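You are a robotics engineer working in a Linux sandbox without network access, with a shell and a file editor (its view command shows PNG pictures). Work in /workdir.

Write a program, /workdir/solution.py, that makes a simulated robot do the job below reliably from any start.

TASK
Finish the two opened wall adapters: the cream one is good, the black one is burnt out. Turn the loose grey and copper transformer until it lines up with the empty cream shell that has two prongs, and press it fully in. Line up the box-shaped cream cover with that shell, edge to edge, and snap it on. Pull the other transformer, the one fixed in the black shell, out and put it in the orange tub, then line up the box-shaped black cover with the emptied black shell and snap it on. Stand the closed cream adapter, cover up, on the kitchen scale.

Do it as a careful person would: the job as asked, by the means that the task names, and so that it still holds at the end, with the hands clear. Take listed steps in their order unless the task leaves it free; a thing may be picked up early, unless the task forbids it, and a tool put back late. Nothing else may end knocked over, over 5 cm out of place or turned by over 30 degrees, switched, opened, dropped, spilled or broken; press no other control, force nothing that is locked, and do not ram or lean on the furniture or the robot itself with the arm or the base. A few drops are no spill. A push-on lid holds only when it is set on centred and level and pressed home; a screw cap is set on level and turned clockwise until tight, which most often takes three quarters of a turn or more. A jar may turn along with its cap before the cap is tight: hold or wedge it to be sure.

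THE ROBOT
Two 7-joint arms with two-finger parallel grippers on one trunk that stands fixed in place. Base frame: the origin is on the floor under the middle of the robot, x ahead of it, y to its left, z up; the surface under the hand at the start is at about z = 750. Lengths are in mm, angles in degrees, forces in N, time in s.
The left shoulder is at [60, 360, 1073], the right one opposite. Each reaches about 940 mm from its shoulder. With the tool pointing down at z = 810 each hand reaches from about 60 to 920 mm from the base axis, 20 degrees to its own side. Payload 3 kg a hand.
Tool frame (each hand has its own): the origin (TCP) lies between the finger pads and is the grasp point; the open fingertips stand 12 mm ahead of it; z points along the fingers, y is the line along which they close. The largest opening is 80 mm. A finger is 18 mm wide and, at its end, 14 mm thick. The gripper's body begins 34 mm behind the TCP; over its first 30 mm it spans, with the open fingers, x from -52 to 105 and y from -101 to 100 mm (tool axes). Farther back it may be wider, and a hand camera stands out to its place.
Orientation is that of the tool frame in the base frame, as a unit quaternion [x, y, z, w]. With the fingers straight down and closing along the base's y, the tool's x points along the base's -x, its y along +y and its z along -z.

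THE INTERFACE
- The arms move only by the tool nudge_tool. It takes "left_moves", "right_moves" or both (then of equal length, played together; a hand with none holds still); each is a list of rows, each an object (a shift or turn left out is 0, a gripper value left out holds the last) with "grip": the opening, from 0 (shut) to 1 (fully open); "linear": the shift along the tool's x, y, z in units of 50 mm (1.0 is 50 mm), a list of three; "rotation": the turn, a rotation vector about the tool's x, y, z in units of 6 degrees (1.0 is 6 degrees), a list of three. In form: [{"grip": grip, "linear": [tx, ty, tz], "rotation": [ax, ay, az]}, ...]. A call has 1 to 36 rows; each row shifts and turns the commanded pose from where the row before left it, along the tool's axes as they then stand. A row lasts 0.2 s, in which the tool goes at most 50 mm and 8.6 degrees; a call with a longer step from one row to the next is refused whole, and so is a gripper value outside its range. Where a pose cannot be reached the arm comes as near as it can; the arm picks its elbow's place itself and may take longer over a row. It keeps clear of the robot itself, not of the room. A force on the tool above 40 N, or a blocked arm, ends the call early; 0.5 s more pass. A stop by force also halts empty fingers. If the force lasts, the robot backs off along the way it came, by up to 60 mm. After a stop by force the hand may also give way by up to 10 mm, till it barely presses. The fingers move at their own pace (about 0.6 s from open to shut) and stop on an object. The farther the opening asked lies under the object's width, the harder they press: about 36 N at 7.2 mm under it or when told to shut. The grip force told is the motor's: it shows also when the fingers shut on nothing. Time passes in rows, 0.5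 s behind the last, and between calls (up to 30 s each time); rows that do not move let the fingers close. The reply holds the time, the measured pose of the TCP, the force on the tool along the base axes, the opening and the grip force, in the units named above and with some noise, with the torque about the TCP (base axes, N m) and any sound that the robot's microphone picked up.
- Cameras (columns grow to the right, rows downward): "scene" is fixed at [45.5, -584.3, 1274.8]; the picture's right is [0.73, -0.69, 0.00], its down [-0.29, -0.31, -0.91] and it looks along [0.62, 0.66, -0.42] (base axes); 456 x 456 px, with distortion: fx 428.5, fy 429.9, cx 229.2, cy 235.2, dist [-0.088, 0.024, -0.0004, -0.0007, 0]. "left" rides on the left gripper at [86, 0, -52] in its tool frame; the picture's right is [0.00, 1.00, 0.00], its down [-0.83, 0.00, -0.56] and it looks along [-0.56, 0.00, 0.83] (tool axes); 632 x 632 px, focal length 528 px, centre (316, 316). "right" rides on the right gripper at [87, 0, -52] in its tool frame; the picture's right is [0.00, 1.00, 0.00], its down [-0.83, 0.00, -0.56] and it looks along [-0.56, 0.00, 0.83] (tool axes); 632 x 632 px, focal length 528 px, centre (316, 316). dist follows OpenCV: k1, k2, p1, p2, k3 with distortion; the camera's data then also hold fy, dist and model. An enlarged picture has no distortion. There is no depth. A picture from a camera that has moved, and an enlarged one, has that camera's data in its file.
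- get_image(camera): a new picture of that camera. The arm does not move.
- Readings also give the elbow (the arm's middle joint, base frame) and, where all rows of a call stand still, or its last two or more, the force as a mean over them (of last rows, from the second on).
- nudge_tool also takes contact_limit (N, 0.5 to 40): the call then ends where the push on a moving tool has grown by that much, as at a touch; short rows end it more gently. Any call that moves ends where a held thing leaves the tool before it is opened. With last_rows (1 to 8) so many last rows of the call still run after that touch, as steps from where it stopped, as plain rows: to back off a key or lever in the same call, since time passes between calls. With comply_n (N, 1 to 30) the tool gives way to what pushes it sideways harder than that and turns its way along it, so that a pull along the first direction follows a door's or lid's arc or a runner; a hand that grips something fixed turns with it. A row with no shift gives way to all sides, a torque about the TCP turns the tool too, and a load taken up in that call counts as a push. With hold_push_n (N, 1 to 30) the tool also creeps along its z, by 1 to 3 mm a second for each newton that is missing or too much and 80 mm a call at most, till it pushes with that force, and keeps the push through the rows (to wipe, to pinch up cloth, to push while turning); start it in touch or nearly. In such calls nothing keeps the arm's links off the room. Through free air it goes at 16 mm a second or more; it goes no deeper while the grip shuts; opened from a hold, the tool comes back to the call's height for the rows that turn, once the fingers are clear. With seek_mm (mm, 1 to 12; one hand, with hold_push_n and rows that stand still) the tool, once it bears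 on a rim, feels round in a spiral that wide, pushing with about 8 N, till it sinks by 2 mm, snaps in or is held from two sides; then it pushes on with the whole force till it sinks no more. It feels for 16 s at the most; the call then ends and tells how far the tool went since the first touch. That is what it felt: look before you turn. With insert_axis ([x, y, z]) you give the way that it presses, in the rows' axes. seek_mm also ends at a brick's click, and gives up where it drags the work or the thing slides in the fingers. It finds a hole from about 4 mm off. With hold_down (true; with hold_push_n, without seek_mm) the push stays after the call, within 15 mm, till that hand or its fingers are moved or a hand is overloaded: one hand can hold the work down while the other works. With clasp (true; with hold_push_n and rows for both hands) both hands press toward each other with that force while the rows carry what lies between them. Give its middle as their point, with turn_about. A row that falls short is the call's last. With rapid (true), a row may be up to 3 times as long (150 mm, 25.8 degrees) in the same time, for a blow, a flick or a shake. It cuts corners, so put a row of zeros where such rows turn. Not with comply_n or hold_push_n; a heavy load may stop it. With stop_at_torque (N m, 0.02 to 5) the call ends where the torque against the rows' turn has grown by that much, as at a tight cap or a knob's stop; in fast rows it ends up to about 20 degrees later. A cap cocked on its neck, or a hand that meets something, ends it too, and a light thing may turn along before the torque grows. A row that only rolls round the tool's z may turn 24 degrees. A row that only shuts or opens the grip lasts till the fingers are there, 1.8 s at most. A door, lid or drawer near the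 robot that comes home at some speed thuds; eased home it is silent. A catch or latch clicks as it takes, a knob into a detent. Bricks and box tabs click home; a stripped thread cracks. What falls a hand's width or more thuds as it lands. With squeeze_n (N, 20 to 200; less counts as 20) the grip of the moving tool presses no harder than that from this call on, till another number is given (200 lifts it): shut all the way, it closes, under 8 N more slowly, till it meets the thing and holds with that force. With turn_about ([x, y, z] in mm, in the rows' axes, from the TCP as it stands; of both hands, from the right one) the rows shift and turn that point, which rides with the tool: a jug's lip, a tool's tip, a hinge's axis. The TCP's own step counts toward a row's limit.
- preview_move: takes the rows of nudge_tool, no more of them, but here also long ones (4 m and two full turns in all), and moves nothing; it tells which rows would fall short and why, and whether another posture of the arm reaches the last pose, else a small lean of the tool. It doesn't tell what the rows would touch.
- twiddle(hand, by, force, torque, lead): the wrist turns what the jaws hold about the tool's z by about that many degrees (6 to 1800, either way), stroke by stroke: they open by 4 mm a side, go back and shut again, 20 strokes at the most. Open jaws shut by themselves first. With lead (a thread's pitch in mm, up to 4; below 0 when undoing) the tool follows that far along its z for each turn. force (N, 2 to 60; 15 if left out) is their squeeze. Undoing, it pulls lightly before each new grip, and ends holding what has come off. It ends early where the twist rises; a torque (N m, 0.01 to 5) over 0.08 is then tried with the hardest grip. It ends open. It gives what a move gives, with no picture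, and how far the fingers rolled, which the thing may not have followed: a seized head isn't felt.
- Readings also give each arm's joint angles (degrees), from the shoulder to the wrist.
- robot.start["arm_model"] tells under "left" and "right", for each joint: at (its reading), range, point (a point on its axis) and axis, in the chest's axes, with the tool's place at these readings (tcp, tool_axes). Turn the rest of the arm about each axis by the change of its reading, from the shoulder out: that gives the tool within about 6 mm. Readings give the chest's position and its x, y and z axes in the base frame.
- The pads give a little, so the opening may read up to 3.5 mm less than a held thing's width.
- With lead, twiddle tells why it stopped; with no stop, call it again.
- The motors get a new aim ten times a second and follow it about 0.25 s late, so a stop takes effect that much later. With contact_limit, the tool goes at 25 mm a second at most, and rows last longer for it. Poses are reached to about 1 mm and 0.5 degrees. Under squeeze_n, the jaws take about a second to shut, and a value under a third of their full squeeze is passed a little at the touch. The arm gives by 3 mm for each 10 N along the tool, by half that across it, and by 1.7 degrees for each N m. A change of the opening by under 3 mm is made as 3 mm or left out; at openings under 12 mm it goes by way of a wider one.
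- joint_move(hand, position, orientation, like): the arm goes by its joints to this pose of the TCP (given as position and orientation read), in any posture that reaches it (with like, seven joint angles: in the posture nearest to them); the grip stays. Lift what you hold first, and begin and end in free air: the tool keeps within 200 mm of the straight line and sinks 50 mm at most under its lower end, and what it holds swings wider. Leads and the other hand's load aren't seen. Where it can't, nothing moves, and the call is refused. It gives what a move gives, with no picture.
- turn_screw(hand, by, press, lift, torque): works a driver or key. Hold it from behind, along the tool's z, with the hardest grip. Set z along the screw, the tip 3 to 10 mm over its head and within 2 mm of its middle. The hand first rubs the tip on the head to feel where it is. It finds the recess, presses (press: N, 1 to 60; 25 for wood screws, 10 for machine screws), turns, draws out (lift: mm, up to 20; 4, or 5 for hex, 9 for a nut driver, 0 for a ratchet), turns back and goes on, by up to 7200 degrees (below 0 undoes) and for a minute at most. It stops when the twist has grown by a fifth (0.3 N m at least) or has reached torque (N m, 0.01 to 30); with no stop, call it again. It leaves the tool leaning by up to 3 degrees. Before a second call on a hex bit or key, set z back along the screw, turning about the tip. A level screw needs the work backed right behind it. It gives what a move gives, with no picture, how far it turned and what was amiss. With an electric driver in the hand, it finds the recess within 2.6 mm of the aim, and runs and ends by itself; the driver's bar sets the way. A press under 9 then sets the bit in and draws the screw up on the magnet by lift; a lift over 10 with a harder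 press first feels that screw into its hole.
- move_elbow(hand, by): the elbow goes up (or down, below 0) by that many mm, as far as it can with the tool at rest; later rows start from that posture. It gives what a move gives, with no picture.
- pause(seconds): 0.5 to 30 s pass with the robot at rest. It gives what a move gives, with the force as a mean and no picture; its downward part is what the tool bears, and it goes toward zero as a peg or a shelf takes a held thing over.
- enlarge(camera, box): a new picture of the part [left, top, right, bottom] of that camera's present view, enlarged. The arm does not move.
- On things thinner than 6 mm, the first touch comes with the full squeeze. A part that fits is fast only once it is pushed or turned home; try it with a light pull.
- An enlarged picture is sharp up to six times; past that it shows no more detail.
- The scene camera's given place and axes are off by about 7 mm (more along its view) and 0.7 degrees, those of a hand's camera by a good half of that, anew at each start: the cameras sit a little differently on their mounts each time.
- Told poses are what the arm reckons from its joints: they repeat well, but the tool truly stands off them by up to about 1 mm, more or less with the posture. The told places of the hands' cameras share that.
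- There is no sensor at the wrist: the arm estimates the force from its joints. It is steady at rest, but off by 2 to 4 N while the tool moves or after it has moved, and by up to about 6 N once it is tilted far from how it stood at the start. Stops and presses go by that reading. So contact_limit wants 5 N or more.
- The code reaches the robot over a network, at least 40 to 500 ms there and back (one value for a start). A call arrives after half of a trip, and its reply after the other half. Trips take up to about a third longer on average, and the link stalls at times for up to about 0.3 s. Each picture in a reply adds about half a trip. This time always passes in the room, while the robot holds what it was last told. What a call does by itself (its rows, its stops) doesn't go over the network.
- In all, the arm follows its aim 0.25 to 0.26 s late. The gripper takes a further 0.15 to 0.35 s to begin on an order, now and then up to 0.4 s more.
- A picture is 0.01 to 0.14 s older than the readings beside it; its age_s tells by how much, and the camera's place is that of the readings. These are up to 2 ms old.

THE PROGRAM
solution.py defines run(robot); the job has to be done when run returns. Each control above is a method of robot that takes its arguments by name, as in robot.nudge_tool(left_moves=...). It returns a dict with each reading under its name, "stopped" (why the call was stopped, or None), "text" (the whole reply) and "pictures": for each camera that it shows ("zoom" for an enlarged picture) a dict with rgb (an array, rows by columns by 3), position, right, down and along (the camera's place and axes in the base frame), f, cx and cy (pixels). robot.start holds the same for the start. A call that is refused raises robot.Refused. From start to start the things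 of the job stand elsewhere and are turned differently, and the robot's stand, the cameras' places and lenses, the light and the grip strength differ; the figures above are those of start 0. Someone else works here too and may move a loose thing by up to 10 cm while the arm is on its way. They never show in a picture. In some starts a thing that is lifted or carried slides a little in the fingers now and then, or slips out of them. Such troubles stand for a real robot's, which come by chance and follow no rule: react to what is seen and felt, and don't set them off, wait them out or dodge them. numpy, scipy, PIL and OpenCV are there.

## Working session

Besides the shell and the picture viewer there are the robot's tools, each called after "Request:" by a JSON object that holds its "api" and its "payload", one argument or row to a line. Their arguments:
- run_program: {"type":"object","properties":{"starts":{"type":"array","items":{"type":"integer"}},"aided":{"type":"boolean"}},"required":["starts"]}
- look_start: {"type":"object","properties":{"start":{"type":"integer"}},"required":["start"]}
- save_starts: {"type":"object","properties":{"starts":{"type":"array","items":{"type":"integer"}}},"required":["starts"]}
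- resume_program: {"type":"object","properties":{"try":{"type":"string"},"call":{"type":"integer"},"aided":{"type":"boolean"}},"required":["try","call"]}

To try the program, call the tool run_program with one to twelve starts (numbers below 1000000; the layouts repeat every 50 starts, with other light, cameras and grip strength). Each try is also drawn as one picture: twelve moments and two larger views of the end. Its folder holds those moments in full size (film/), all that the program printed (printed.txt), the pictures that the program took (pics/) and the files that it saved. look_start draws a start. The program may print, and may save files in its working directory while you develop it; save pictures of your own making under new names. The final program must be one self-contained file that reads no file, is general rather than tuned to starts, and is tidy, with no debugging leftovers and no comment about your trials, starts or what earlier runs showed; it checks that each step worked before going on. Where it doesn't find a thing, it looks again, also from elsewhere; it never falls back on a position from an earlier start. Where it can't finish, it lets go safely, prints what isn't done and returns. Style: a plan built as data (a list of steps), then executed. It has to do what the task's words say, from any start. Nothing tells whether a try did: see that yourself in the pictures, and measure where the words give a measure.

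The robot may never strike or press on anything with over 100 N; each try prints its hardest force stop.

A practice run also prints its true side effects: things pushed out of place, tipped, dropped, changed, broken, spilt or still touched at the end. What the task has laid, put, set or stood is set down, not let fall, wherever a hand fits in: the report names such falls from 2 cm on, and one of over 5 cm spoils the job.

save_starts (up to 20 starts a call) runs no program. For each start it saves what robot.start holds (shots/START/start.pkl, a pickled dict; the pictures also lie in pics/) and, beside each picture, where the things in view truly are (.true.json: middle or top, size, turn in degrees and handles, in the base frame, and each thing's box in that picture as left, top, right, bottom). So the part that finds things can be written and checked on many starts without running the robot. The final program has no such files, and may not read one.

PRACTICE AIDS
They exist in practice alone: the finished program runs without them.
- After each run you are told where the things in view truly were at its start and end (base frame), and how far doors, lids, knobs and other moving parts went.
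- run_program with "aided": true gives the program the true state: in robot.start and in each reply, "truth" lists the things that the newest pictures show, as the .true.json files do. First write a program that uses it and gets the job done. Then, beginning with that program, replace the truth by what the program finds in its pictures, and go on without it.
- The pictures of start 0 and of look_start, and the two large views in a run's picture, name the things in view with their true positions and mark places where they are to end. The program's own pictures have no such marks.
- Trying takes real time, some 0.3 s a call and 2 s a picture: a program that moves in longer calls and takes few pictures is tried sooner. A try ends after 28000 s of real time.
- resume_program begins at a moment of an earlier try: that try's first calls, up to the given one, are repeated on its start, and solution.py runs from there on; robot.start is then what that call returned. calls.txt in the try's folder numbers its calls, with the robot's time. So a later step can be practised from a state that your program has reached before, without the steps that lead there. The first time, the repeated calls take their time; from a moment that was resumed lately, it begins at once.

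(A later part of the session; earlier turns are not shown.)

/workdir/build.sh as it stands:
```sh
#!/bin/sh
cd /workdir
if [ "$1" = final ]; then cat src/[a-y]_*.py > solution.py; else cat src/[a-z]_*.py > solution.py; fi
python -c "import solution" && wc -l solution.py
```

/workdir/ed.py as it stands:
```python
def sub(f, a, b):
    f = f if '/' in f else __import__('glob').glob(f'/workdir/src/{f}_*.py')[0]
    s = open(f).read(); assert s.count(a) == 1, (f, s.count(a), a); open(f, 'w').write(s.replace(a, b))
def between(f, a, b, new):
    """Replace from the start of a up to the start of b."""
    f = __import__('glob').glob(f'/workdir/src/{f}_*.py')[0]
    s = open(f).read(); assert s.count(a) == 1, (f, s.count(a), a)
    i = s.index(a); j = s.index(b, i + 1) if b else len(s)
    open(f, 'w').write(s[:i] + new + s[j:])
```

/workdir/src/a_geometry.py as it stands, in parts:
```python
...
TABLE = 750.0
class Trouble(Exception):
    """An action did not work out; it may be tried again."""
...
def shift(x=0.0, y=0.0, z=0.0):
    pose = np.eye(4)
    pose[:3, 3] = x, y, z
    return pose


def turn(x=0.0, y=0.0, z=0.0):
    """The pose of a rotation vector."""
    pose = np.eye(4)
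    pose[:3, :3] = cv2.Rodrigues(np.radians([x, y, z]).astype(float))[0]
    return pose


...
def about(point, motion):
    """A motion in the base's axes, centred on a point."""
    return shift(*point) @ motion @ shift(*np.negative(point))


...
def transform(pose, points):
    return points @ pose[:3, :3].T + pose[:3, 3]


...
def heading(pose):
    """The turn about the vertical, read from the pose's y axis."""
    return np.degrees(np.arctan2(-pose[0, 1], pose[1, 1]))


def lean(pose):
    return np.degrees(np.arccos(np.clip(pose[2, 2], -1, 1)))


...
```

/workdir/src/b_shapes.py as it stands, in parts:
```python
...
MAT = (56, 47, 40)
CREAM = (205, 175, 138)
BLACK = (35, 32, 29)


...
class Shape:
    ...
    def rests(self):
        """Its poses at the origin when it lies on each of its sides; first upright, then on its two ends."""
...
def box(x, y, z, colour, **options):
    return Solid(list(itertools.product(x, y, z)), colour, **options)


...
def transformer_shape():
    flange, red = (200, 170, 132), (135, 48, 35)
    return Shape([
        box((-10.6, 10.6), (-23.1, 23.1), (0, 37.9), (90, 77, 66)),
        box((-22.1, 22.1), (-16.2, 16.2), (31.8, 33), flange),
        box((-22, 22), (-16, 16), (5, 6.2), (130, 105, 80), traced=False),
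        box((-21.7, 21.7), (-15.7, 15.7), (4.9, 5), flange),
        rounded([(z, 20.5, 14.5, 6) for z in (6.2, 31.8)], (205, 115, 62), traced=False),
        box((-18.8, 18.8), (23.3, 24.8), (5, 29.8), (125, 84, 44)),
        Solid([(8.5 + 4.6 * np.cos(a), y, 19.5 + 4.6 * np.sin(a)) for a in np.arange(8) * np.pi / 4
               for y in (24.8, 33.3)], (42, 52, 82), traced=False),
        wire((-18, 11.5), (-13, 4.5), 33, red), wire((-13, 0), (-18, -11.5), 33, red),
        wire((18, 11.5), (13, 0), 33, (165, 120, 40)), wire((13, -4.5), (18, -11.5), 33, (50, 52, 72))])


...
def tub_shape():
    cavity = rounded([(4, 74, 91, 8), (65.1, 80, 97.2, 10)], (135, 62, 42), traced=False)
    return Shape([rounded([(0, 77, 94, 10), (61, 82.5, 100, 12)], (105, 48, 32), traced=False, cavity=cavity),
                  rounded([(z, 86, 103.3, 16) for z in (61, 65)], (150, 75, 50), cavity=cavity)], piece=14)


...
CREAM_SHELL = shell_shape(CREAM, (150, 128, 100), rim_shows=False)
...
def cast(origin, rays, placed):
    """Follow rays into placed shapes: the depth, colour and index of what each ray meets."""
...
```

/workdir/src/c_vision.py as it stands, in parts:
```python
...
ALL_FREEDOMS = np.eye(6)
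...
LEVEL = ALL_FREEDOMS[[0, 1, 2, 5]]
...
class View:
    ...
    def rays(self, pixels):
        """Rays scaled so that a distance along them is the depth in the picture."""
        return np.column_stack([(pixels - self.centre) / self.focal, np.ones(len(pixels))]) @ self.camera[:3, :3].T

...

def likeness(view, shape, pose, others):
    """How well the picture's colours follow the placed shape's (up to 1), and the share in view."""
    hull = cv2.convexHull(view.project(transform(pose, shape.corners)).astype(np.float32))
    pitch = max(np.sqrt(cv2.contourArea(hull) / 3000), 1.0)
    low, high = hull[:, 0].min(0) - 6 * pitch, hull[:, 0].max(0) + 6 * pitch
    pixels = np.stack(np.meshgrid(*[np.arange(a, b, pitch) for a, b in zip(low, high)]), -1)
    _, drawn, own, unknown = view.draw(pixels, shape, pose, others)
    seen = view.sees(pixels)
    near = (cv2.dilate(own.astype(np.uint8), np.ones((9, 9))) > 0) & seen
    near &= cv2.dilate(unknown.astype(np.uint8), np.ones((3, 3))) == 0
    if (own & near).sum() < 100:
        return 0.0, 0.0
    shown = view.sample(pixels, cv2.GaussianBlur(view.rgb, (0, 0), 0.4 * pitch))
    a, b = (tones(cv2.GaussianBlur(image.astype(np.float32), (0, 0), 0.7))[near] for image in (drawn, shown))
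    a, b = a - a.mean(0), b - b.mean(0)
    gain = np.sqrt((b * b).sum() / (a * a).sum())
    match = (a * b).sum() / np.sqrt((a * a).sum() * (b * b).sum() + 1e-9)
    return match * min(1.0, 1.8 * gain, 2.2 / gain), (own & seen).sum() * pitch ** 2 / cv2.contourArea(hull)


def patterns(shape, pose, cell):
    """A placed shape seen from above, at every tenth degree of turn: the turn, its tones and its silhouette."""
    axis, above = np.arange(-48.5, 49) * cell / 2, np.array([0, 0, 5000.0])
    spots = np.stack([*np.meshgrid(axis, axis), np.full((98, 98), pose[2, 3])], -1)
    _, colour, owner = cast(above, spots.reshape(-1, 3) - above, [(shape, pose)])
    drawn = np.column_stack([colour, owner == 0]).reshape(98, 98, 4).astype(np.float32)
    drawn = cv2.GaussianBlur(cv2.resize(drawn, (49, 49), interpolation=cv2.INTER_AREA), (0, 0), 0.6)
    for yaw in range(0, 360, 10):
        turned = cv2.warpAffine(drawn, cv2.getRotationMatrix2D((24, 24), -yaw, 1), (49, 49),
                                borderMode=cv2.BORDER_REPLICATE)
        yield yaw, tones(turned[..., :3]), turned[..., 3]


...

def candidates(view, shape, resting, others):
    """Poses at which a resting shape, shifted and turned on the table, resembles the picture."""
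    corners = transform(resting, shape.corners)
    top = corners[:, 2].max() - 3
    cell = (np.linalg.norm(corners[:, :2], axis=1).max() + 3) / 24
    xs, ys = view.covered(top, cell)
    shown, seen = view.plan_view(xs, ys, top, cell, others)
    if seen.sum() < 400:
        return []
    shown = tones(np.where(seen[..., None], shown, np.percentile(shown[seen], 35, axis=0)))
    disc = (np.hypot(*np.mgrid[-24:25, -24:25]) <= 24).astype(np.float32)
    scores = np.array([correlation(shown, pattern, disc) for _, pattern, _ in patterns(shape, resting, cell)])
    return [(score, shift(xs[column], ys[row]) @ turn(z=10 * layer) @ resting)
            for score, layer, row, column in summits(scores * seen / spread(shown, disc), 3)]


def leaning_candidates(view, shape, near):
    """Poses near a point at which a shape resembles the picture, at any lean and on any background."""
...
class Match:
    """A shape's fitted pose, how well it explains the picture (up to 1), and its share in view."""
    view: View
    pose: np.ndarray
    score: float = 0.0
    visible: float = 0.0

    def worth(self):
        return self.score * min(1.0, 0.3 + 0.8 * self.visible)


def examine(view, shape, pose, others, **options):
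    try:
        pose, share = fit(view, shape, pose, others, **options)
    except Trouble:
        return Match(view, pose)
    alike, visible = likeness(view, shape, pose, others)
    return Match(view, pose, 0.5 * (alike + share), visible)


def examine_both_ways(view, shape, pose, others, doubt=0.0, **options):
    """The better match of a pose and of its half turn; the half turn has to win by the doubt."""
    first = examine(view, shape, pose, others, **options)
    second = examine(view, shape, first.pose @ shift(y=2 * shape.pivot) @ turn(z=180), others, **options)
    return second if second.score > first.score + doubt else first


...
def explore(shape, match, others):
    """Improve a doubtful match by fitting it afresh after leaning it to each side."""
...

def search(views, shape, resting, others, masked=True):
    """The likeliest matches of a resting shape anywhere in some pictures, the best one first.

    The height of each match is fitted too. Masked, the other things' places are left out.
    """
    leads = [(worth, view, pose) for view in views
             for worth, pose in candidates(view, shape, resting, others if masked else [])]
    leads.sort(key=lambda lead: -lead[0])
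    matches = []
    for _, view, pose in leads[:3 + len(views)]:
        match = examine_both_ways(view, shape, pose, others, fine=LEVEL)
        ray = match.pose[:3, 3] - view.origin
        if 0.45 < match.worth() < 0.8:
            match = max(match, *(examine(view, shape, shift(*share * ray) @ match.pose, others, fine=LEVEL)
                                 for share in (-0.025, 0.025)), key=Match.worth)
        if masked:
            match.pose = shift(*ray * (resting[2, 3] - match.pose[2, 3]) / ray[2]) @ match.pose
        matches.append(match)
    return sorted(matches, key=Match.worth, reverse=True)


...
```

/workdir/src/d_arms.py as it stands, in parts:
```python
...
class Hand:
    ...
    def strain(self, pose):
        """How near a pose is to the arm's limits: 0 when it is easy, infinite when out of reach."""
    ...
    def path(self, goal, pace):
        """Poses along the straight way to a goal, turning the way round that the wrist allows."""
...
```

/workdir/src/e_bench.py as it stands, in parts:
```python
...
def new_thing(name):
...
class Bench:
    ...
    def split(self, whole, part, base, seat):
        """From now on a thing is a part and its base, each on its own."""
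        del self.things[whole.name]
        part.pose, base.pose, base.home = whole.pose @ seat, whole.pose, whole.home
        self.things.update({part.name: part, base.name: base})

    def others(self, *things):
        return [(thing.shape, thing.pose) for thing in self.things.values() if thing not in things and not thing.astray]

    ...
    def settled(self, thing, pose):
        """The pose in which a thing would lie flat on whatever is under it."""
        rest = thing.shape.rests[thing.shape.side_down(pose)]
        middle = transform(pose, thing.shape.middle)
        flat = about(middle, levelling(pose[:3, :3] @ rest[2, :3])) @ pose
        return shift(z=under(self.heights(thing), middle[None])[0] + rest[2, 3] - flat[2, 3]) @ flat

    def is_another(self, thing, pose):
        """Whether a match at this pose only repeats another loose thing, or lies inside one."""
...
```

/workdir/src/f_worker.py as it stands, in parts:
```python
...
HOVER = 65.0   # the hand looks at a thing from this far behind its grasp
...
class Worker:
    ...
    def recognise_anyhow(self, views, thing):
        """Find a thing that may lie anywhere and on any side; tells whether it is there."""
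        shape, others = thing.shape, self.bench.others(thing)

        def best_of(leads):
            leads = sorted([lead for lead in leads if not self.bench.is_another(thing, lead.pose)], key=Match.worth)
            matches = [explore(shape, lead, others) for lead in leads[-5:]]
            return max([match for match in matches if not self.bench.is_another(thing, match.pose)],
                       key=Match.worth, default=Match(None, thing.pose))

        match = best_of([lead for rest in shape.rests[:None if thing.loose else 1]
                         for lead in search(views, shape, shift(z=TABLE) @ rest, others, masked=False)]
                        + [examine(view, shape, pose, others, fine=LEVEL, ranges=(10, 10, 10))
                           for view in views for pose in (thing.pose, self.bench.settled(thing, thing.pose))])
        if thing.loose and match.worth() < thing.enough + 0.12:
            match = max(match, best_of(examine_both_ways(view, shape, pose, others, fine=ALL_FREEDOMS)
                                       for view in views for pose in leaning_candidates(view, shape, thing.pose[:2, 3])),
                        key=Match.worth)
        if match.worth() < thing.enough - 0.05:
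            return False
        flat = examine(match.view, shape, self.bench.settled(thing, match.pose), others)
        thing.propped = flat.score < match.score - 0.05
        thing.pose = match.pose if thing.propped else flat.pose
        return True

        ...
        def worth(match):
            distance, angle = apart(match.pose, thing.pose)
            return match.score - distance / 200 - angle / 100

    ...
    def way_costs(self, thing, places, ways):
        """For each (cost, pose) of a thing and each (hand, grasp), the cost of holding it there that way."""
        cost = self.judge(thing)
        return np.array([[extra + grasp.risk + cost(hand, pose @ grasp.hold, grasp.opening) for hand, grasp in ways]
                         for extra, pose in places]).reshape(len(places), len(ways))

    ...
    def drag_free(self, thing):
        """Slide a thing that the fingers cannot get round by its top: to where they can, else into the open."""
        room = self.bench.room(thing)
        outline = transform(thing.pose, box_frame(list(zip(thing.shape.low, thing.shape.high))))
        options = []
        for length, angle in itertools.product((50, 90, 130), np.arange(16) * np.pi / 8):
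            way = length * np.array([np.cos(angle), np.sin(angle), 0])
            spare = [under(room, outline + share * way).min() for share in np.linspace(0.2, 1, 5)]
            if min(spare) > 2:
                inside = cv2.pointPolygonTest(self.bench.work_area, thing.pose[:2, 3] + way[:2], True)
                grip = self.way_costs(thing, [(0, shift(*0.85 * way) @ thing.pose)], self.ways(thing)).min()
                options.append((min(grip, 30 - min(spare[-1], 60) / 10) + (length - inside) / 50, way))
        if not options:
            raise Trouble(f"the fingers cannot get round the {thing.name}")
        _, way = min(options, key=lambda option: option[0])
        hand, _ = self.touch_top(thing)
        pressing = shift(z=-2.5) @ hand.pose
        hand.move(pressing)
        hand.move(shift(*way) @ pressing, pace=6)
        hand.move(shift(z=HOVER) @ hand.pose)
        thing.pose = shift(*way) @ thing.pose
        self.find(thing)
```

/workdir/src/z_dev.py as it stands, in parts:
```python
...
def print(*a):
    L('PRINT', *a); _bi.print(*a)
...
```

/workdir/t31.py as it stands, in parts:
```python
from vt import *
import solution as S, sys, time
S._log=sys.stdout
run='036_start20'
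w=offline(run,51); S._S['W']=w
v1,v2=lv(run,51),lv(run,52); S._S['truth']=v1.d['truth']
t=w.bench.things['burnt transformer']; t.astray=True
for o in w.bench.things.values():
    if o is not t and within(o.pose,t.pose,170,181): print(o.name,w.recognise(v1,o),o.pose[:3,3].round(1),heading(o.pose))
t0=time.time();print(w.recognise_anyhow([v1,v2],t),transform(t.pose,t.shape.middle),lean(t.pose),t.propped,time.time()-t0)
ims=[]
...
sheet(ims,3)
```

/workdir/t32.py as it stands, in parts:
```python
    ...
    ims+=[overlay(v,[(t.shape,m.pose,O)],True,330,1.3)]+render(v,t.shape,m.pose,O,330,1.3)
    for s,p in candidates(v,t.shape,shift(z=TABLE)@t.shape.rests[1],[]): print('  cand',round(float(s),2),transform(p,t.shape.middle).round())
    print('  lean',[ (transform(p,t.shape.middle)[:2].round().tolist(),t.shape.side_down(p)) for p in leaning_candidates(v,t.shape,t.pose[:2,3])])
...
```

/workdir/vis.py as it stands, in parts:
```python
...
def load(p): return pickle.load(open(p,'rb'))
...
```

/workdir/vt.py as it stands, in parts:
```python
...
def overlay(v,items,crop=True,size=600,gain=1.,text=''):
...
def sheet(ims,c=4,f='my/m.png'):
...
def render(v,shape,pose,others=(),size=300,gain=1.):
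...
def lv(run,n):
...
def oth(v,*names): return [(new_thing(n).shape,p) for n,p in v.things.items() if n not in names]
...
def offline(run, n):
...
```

View /workdir/my/m.png

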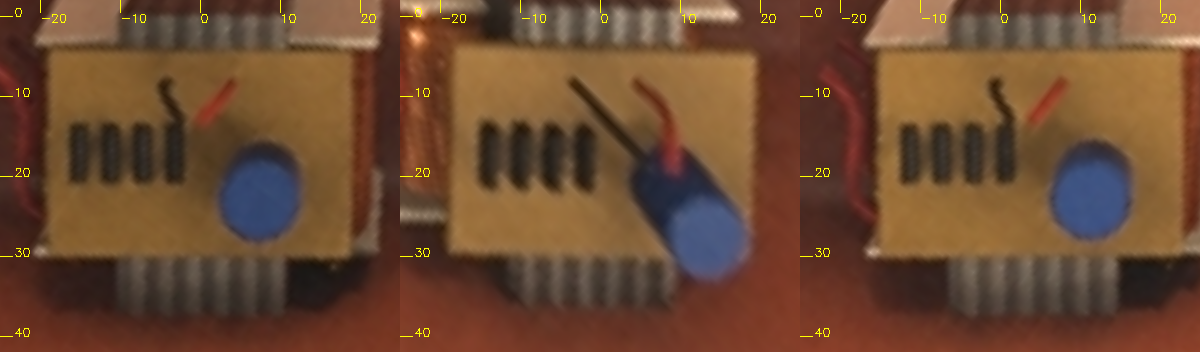

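```bash
cd /workdir; python - <<'EOF'
from ed import *
sub('b', '''        box((-18.8, 18.8), (23.3, 24.8), (5, 29.8), (125, 84, 44)),
''', '''        box((-18.8, 18.8), (23.3, 24.8), (5, 29.8), (145, 104, 54)),
        box((-15.8, -1.9), (24.8, 26), (13.5, 20.5), (70, 55, 38), traced=False),
''')
sub('b', "CREAM = (205, 175, 138)\n", "CREAM = (205, 175, 138)\nORANGE = (135, 62, 42)\n")
sub('b', "(65.1, 80, 97.2, 10)], (135, 62, 42), traced=False)", "(65.1, 80, 97.2, 10)], ORANGE, traced=False)")
sub('c', "def patterns(shape, pose, cell):", "def patterns(shape, pose, cell, ground=MAT):")
sub('c', "    drawn = np.column_stack([colour, owner == 0])", "    colour[owner < 0] = ground\n    drawn = np.column_stack([colour, owner == 0])")
sub('c', '''def candidates(view, shape, resting, others):
    """Poses at which a resting shape, shifted and turned on the table, resembles the picture."""''', '''def candidates(view, shape, resting, others, ground):
    """Poses at which a resting shape, shifted and turned on a ground of some colour, resembles the picture."""''')
sub('c', "in patterns(shape, resting, cell)])", "in patterns(shape, resting, cell, ground)])")
sub('c', "def search(views, shape, resting, others, masked=True):", "def search(views, shape, resting, others, masked=True, ground=MAT):")
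sub('c', "others if masked else [])]", "others if masked else [], ground)]")
EOF
sed -i "s/t.shape.rests\[1\],\[\]): print/t.shape.rests[1],[],ORANGE): print/" t32.py; python t32.py | cut -c1-400
```

```text
0.8054909282525711 0.8976666666666666 (np.float32(0.77305377), np.float64(0.8976666666666666)) [802.3 230.  777.9] 90.0
  cand 0.54 [802. 231. 773.]
  cand 0.31 [819. 234. 773.]
  cand 0.29 [754. 339. 773.]
  lean [([715.0, 367.0], 0), ([720.0, 372.0], 2), ([714.0, 364.0], 5), ([714.0, 366.0], 2), ([722.0, 369.0], 3), ([723.0, 369.0], 2), ([697.0, 351.0], 2), ([709.0, 351.0], 5), ([717.0, 303.0], 2), ([707.0, 345.0], 0), ([717.0, 303.0], 2), ([733.0, 378.0], 2), ([731.0, 378.0], 5), ([917.0, 275.0], 5), ([917.0, 275.0], 0), ([917.0, 277.0], 5)]
0.7280967912057239 0.9253333333333333 (np.float32(0.69358146), np.float64(0.9253333333333333)) [801.2 229.3 777.8] 90.0
  cand 0.51 [803. 229. 773.]
  cand 0.27 [854. 471. 773.]
  cand 0.27 [749. 500. 773.]
  lean [([725.0, 369.0], 2), ([725.0, 367.0], 3), ([725.0, 225.0], 2), ([726.0, 223.0], 2), ([730.0, 370.0], 3), ([848.0, 372.0], 4), ([725.0, 236.0], 0), ([739.0, 202.0], 3), ([848.0, 372.0], 3), ([735.0, 367.0], 4), ([715.0, 235.0], 5), ([725.0, 243.0], 5), ([728.0, 370.0], 4), ([697.0, 201.0], 5), ([723.0, 367.0], 3), ([720.0, 364.0], 4)]
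```

```bash
cd /workdir; python - <<'EOF'
from ed import *
between('f', '        match = best_of([lead for rest', '        if match.worth() < thing.enough - 0.05:', '''        def resting(ground):
            return [lead for rest in shape.rests[:None if thing.loose else 1]
                    for lead in search(views, shape, shift(z=TABLE) @ rest, others, masked=False, ground=ground)]

        match = best_of(resting(MAT) + [examine(view, shape, pose, others, fine=LEVEL, ranges=(10, 10, 10))
                                        for view in views for pose in (thing.pose, self.bench.settled(thing, thing.pose))])
        if thing.loose and match.worth() < thing.enough + 0.12:
            leaning = [examine_both_ways(view, shape, pose, others, fine=ALL_FREEDOMS)
                       for view in views for pose in leaning_candidates(view, shape, thing.pose[:2, 3])]
            match = max(match, best_of(leaning + resting(ORANGE)), key=Match.worth)
''')
EOF
python t31.py | head -2; cat > t34.py <<'EOF'
from vt import *
run='034_start37'
w=offline(run,40); t=w.bench.things['loose transformer']; t.astray=True; O=[o for o in w.bench.others(t) if o[0] is not CREAM_SHELL]
ims=[]
for n in (38,40,41):
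    v=lv(run,n); row=[]
    for k in (5,0):
        ms=[examine(v,t.shape,shift(498+dx,-269+dy,750)@turn(z=y)@t.shape.rests[k],O,fine=f) for y in (-42,138) for dx in (-3,3) for dy in (-3,3) for f in (LEVEL,ALL_FREEDOMS)]
        m=max(ms,key=lambda m:m.score); print(n,k,round(m.score,3),np.round(likeness(v,t.shape,m.pose,O),3),lean(m.pose).round(1),transform(m.pose,t.shape.middle).round(1),heading(m.pose).round())
        r=render(v,t.shape,m.pose,O,300,1.3); row+=r[1:] if row else r
    ims+=row
sheet(ims,3)
EOF
python t34.py
```

```text
tub True [828.7 291.3 750. ] 94.72122338537434
True [802.2379956  229.82586796 777.1       ] 90.0 False 17.129318952560425
38 5 0.919 [0.917 0.883] 180.0 [ 497.4 -269.   771. ] -42.0
38 0 0.89 [0.843 0.891] 1.3 [ 497.8 -269.   769.1] -42.0
40 5 0.838 [0.936 0.882] 179.2 [ 498.  -269.5  770.2] -43.0
40 0 0.889 [0.865 0.869] 4.3 [ 499.  -268.5  768.9] -43.0
41 5 0.866 [0.878 0.922] 180.0 [ 497.2 -269.9  769.7] -43.0
41 0 0.816 [0.848 0.921] 0.4 [ 498.  -269.2  768. ] -43.0
```

View /workdir/my/m.png

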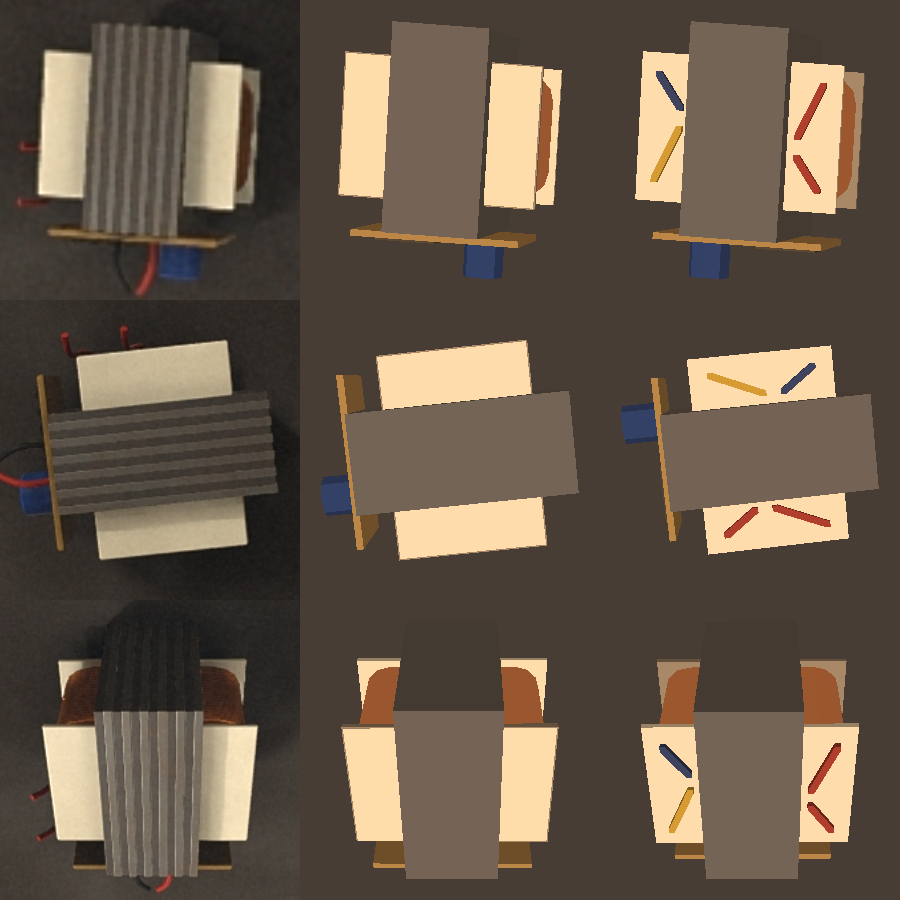

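```bash
cd /workdir; python - <<'EOF'
from ed import *
sub('c', '''    """A shape's fitted pose, how well it explains the picture (up to 1), and its share in view."""''', '''    """A shape's fitted pose, how well it explains the picture (up to 1), its share in view, and its likeness."""''')
sub('c', "    visible: float = 0.0\n", "    visible: float = 0.0\n    alike: float = 0.0\n")
sub('c', "return Match(view, pose, 0.5 * (alike + share), visible)", "return Match(view, pose, 0.5 * (alike + share), visible, alike)")
sub('c', "def search(views,", '''def right_way_up(shape, match, others):
    """A match or the same shape rolled over: where the edges fit both, the colours decide."""
    rolled = examine(match.view, shape, match.pose @ about(shape.middle, turn(y=180)), others, fine=ALL_FREEDOMS)
    return rolled if rolled.score > match.score - 0.1 and rolled.alike > match.alike + 0.015 else match


def search(views,''')
sub('f', '''            return False
        flat = examine(''', '''            return False
        if thing.loose:
            match = right_way_up(shape, match, others)
        flat = examine(''')
EOF
cat > t35.py <<'EOF'
from vt import *
run='034_start50'
w=offline(run,52); t=w.bench.things['black cover']; t.astray=True
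v=lv(run,52); print([(x['name'],x.get('centre'),x.get('yaw'),x.get('tilt')) for x in v.d['truth'] if 'cover' in x['name'] or 'scale' in x['name']])
ims=[overlay(lv(run,n),[],False,400,1.2,str(n)) for n in (50,51)]
print(w.recognise_anyhow([v],t),t.pose.round(2),t.propped)
ims.append(overlay(v,[(t.shape,t.pose,w.bench.others(t))],False,400,1.2,'52'))
sheet(ims,3)
ways=w.ways(t); c=w.way_costs(t,[(0,t.pose)],ways)[0]; print(len(ways),(c<np.inf).sum())
print(sum(max(h.strain(t.pose@g.hold),h.strain(t.pose@g.hold@shift(z=-HOVER)))<np.inf and lean(t.pose@g.hold)>110 for h,g in ways))
EOF
python t35.py
```

```text
[('kitchen scale pan', None, -90.0, None), ('kitchen scale', [820.0, 50.0, 759.0], -90.0, 0), ('kitchen scale tare button', [734.0, -5.0, 769.0], None, None), ('adapter cover', [597.0, 119.0, 765.0], -70.0, 0)]
True [[-0.0000e+00  1.0000e+00 -0.0000e+00  8.1812e+02]
 [ 7.0000e-02  0.0000e+00  1.0000e+00  1.3812e+02]
 [ 1.0000e+00  0.0000e+00 -7.0000e-02  7.9071e+02]
 [ 0.0000e+00  0.0000e+00  0.0000e+00  1.0000e+00]] True
576 0
20
```

View /workdir/my/m.png

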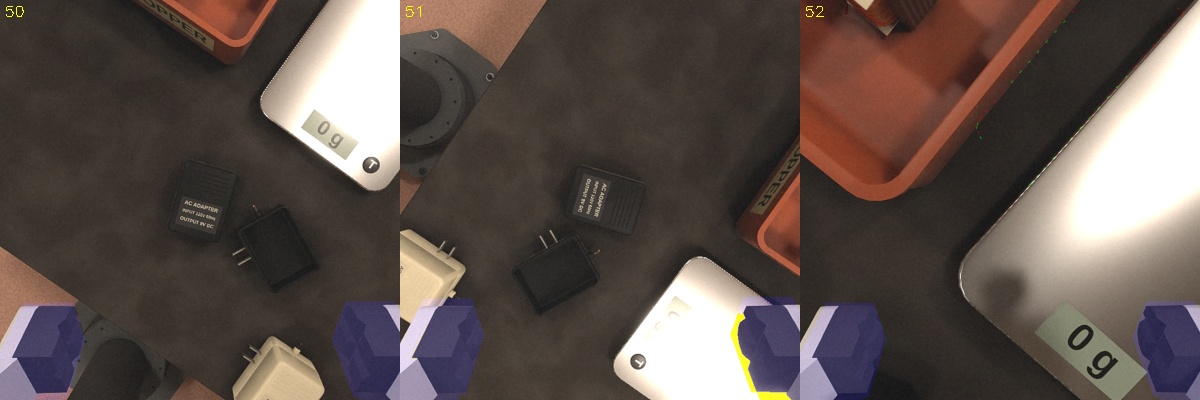

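```bash
cd /workdir; python - <<'EOF'
from ed import *
sub('c', '''def likeness(view, shape, pose, others):
    """How well the picture's colours follow the placed shape's (up to 1), and the share in view."""''', '''def likeness(view, shape, pose, others, absent=False):
    """How well the picture's colours follow the placed shape's (up to 1), and the share in view.

    If the shape is absent, they are compared with what lies behind it.
    """''')
sub('c', '''        return 0.0, 0.0
''', '''        return 0.0, 0.0
    if absent:
        drawn[own] = cast(view.origin, view.rays(pixels[own]), others)[1]
''')
sub('c', "gain = np.sqrt((b * b).sum() / (a * a).sum())", "gain = np.sqrt((b * b).sum() / ((a * a).sum() + 1e-9))")
EOF
cat > t36.py <<'EOF'
from vt import *
import re,os
rows=[]
for f in sorted(glob.glob('runs/03[2-6]_*/log.txt')+glob.glob('runs/02[3-6]_*/log.txt')):
    run=f.split('/')[1]
    for l in open(f):
        m=re.search(r'ANY \[([\d, ]+)\] (.*?) True \((\S+) (\S+) (\S+)',l)
        if not m: continue
        ns=eval('['+m[1]+']'); name=m[2]
        if len(ns)>2 or not os.path.exists(f'runs/{run}/v{ns[-1]+1:03d}.pkl'): continue
        P=pickle.load(open(f'runs/{run}/v{ns[-1]+1:03d}.pkl','rb'))['things'].get(name)
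        if P is None or np.linalg.norm(P[:3,3]-[float(m[3]),float(m[4]),float(m[5])])>1: continue
        sh=new_thing(name).shape; best=None
        for n in ns:
            v=lv(run,n); O=oth(v,name)
            k=examine(v,sh,P,O,fine=ALL_FREEDOMS,ranges=(2,2,1))
            if best is None or k.worth()>best[0].worth(): best=k,v,O
        k,v,O=best
        mid=transform(P,sh.middle); key={'transformer':'transformer','cover':'cover'}.get(name.split()[-1],'wall adapter')
        d=min([np.linalg.norm(mid[:2]-x['centre'][:2]) for x in (v.d['truth'] or []) if key in x['name'] and 'centre' in x]+[999])
        a0=likeness(v,sh,k.pose,O,True)[0]
        rows.append(((1-k.alike)/(1-a0+1e-6),run,ns,name,round(float(k.score),2),round(float(k.alike),2),round(float(a0),2),round(d)))
rows.sort(key=lambda r:-r[0]); print(len(rows))
for r in rows[:22]: print('%.2f'%r[0],*r[1:])
print('false:'); 
for r in rows:
    if r[-1]>22: print('%.2f'%r[0],*r[1:])
EOF
python t36.py 2>&1 | tail -50
```

```text
254
3.69 034_start35 [73, 74] cream cover 0.84 0.91 0.98 260
1.44 034_start50 [50, 51] black cover 0.9 0.9 0.93 169
1.33 026_start9 [65, 66] cream adapter 0.67 0.89 0.91 52
1.12 034_start35 [89] cream cover 0.79 0.92 0.93 253
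1.10 034_start35 [76] cream cover 0.79 0.94 0.94 257
1.04 034_start35 [59] cream cover 0.64 0.78 0.79 292
0.74 026_start10 [50] black cover 0.55 0.57 0.42 56
0.54 034_start38 [64] cream adapter 0.92 0.92 0.86 11
0.52 036_start2 [32, 33] loose transformer 0.63 0.48 0.01 9
0.47 034_start31 [29, 30] loose transformer 0.63 0.55 0.04 8
0.46 035_start12 [30, 31] loose transformer 0.55 0.52 -0.03 10
0.45 036_start33 [28, 29] loose transformer 0.63 0.55 0.01 8
0.42 036_start31 [52, 53] loose transformer 0.68 0.59 0.04 8
0.42 036_start6 [52, 53] loose transformer 0.68 0.59 0.02 9
0.42 036_start6 [60, 61] loose transformer 0.68 0.59 0.03 10
0.42 036_start6 [44, 45] loose transformer 0.7 0.59 0.03 9
0.42 036_start33 [36, 37] loose transformer 0.66 0.6 0.04 7
0.42 036_start20 [28, 29] loose transformer 0.63 0.59 0.03 8
0.42 036_start31 [36, 37] loose transformer 0.64 0.6 0.03 8
0.42 036_start6 [76, 77] loose transformer 0.7 0.6 0.03 9
0.42 036_start6 [28, 29] loose transformer 0.69 0.59 0.01 9
0.41 036_start31 [28, 29] loose transformer 0.67 0.59 0.02 8
false:
3.69 034_start35 [73, 74] cream cover 0.84 0.91 0.98 260
1.44 034_start50 [50, 51] black cover 0.9 0.9 0.93 169
1.33 026_start9 [65, 66] cream adapter 0.67 0.89 0.91 52
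1.12 034_start35 [89] cream cover 0.79 0.92 0.93 253
1.10 034_start35 [76] cream cover 0.79 0.94 0.94 257
1.04 034_start35 [59] cream cover 0.64 0.78 0.79 292
0.74 026_start10 [50] black cover 0.55 0.57 0.42 56
0.28 025_start1 [121, 122] black cover 0.76 0.72 0.0 999
0.27 026_start12 [98] cream adapter 0.62 0.73 0.0 158
0.27 026_start12 [80] cream adapter 0.61 0.73 -0.0 158
0.25 026_start12 [66] cream adapter 0.63 0.75 -0.0 157
0.25 026_start12 [89] cream adapter 0.64 0.75 0.0 156
0.22 026_start10 [47, 48] black cover 0.64 0.7 -0.34 26
0.17 034_start35 [31] cream cover 0.91 0.83 -0.0 999
0.16 025_start1 [123] black cover 0.83 0.84 0.0 999
0.15 034_start35 [29, 30] cream cover 0.9 0.85 0.0 999
0.05 026_start12 [87, 88] cream adapter 0.87 0.95 0.0 163
0.05 026_start12 [78, 79] cream adapter 0.9 0.95 0.0 163
0.05 026_start12 [96, 97] cream adapter 0.91 0.95 -0.0 163
0.04 026_start12 [64, 65] cream adapter 0.9 0.96 0.0 161
```

```bash
cd /workdir; python - <<'EOF'
from ed import *
between('f', '        def best_of(leads):', '        def resting(ground):', '''        def plausible(match):
            return (match.score > 0 and not self.bench.is_another(thing, match.pose)
                    and 1 - match.alike < 0.85 * (1 - likeness(match.view, shape, match.pose, others, absent=True)[0]))

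        def best_of(leads):
            leads = itertools.islice(filter(plausible, sorted(leads, key=Match.worth, reverse=True)), 5)
            matches = filter(plausible, [explore(shape, lead, others) for lead in leads])
            return max(matches, key=Match.worth, default=Match(None, thing.pose))

''')
sub('f', '''        if not options:
            raise Trouble(f"the fingers cannot''', '''        if not options:
            thing.astray = True
            raise Trouble(f"the fingers cannot''')
EOF
cat > t37.py <<'EOF'
from vt import *
for run,ns,name,gone in [('034_start50',(50,51),'black cover',None),('034_start37',(40,),'loose transformer','cream shell'),('034_start35',(73,74),'cream cover',None)]:
    w=offline(run,ns[0]); t=w.bench.things[name]; t.astray=True
    if gone: w.bench.things[gone].astray=True
    t0=time.time(); print(run,w.recognise_anyhow([lv(run,n) for n in ns],t),transform(t.pose,t.shape.middle).round(1),lean(t.pose).round(),t.propped,round(time.time()-t0))
EOF
python t37.py; ./build.sh
```

```text
034_start50 True [598.1 120.1 765. ] 0.0 False 12
034_start37 True [ 498.1 -269.2  768.9] 180.0 False 4
034_start35 True [736.2 137.3 799.4] 94.0 True 39
1877 solution.py
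```

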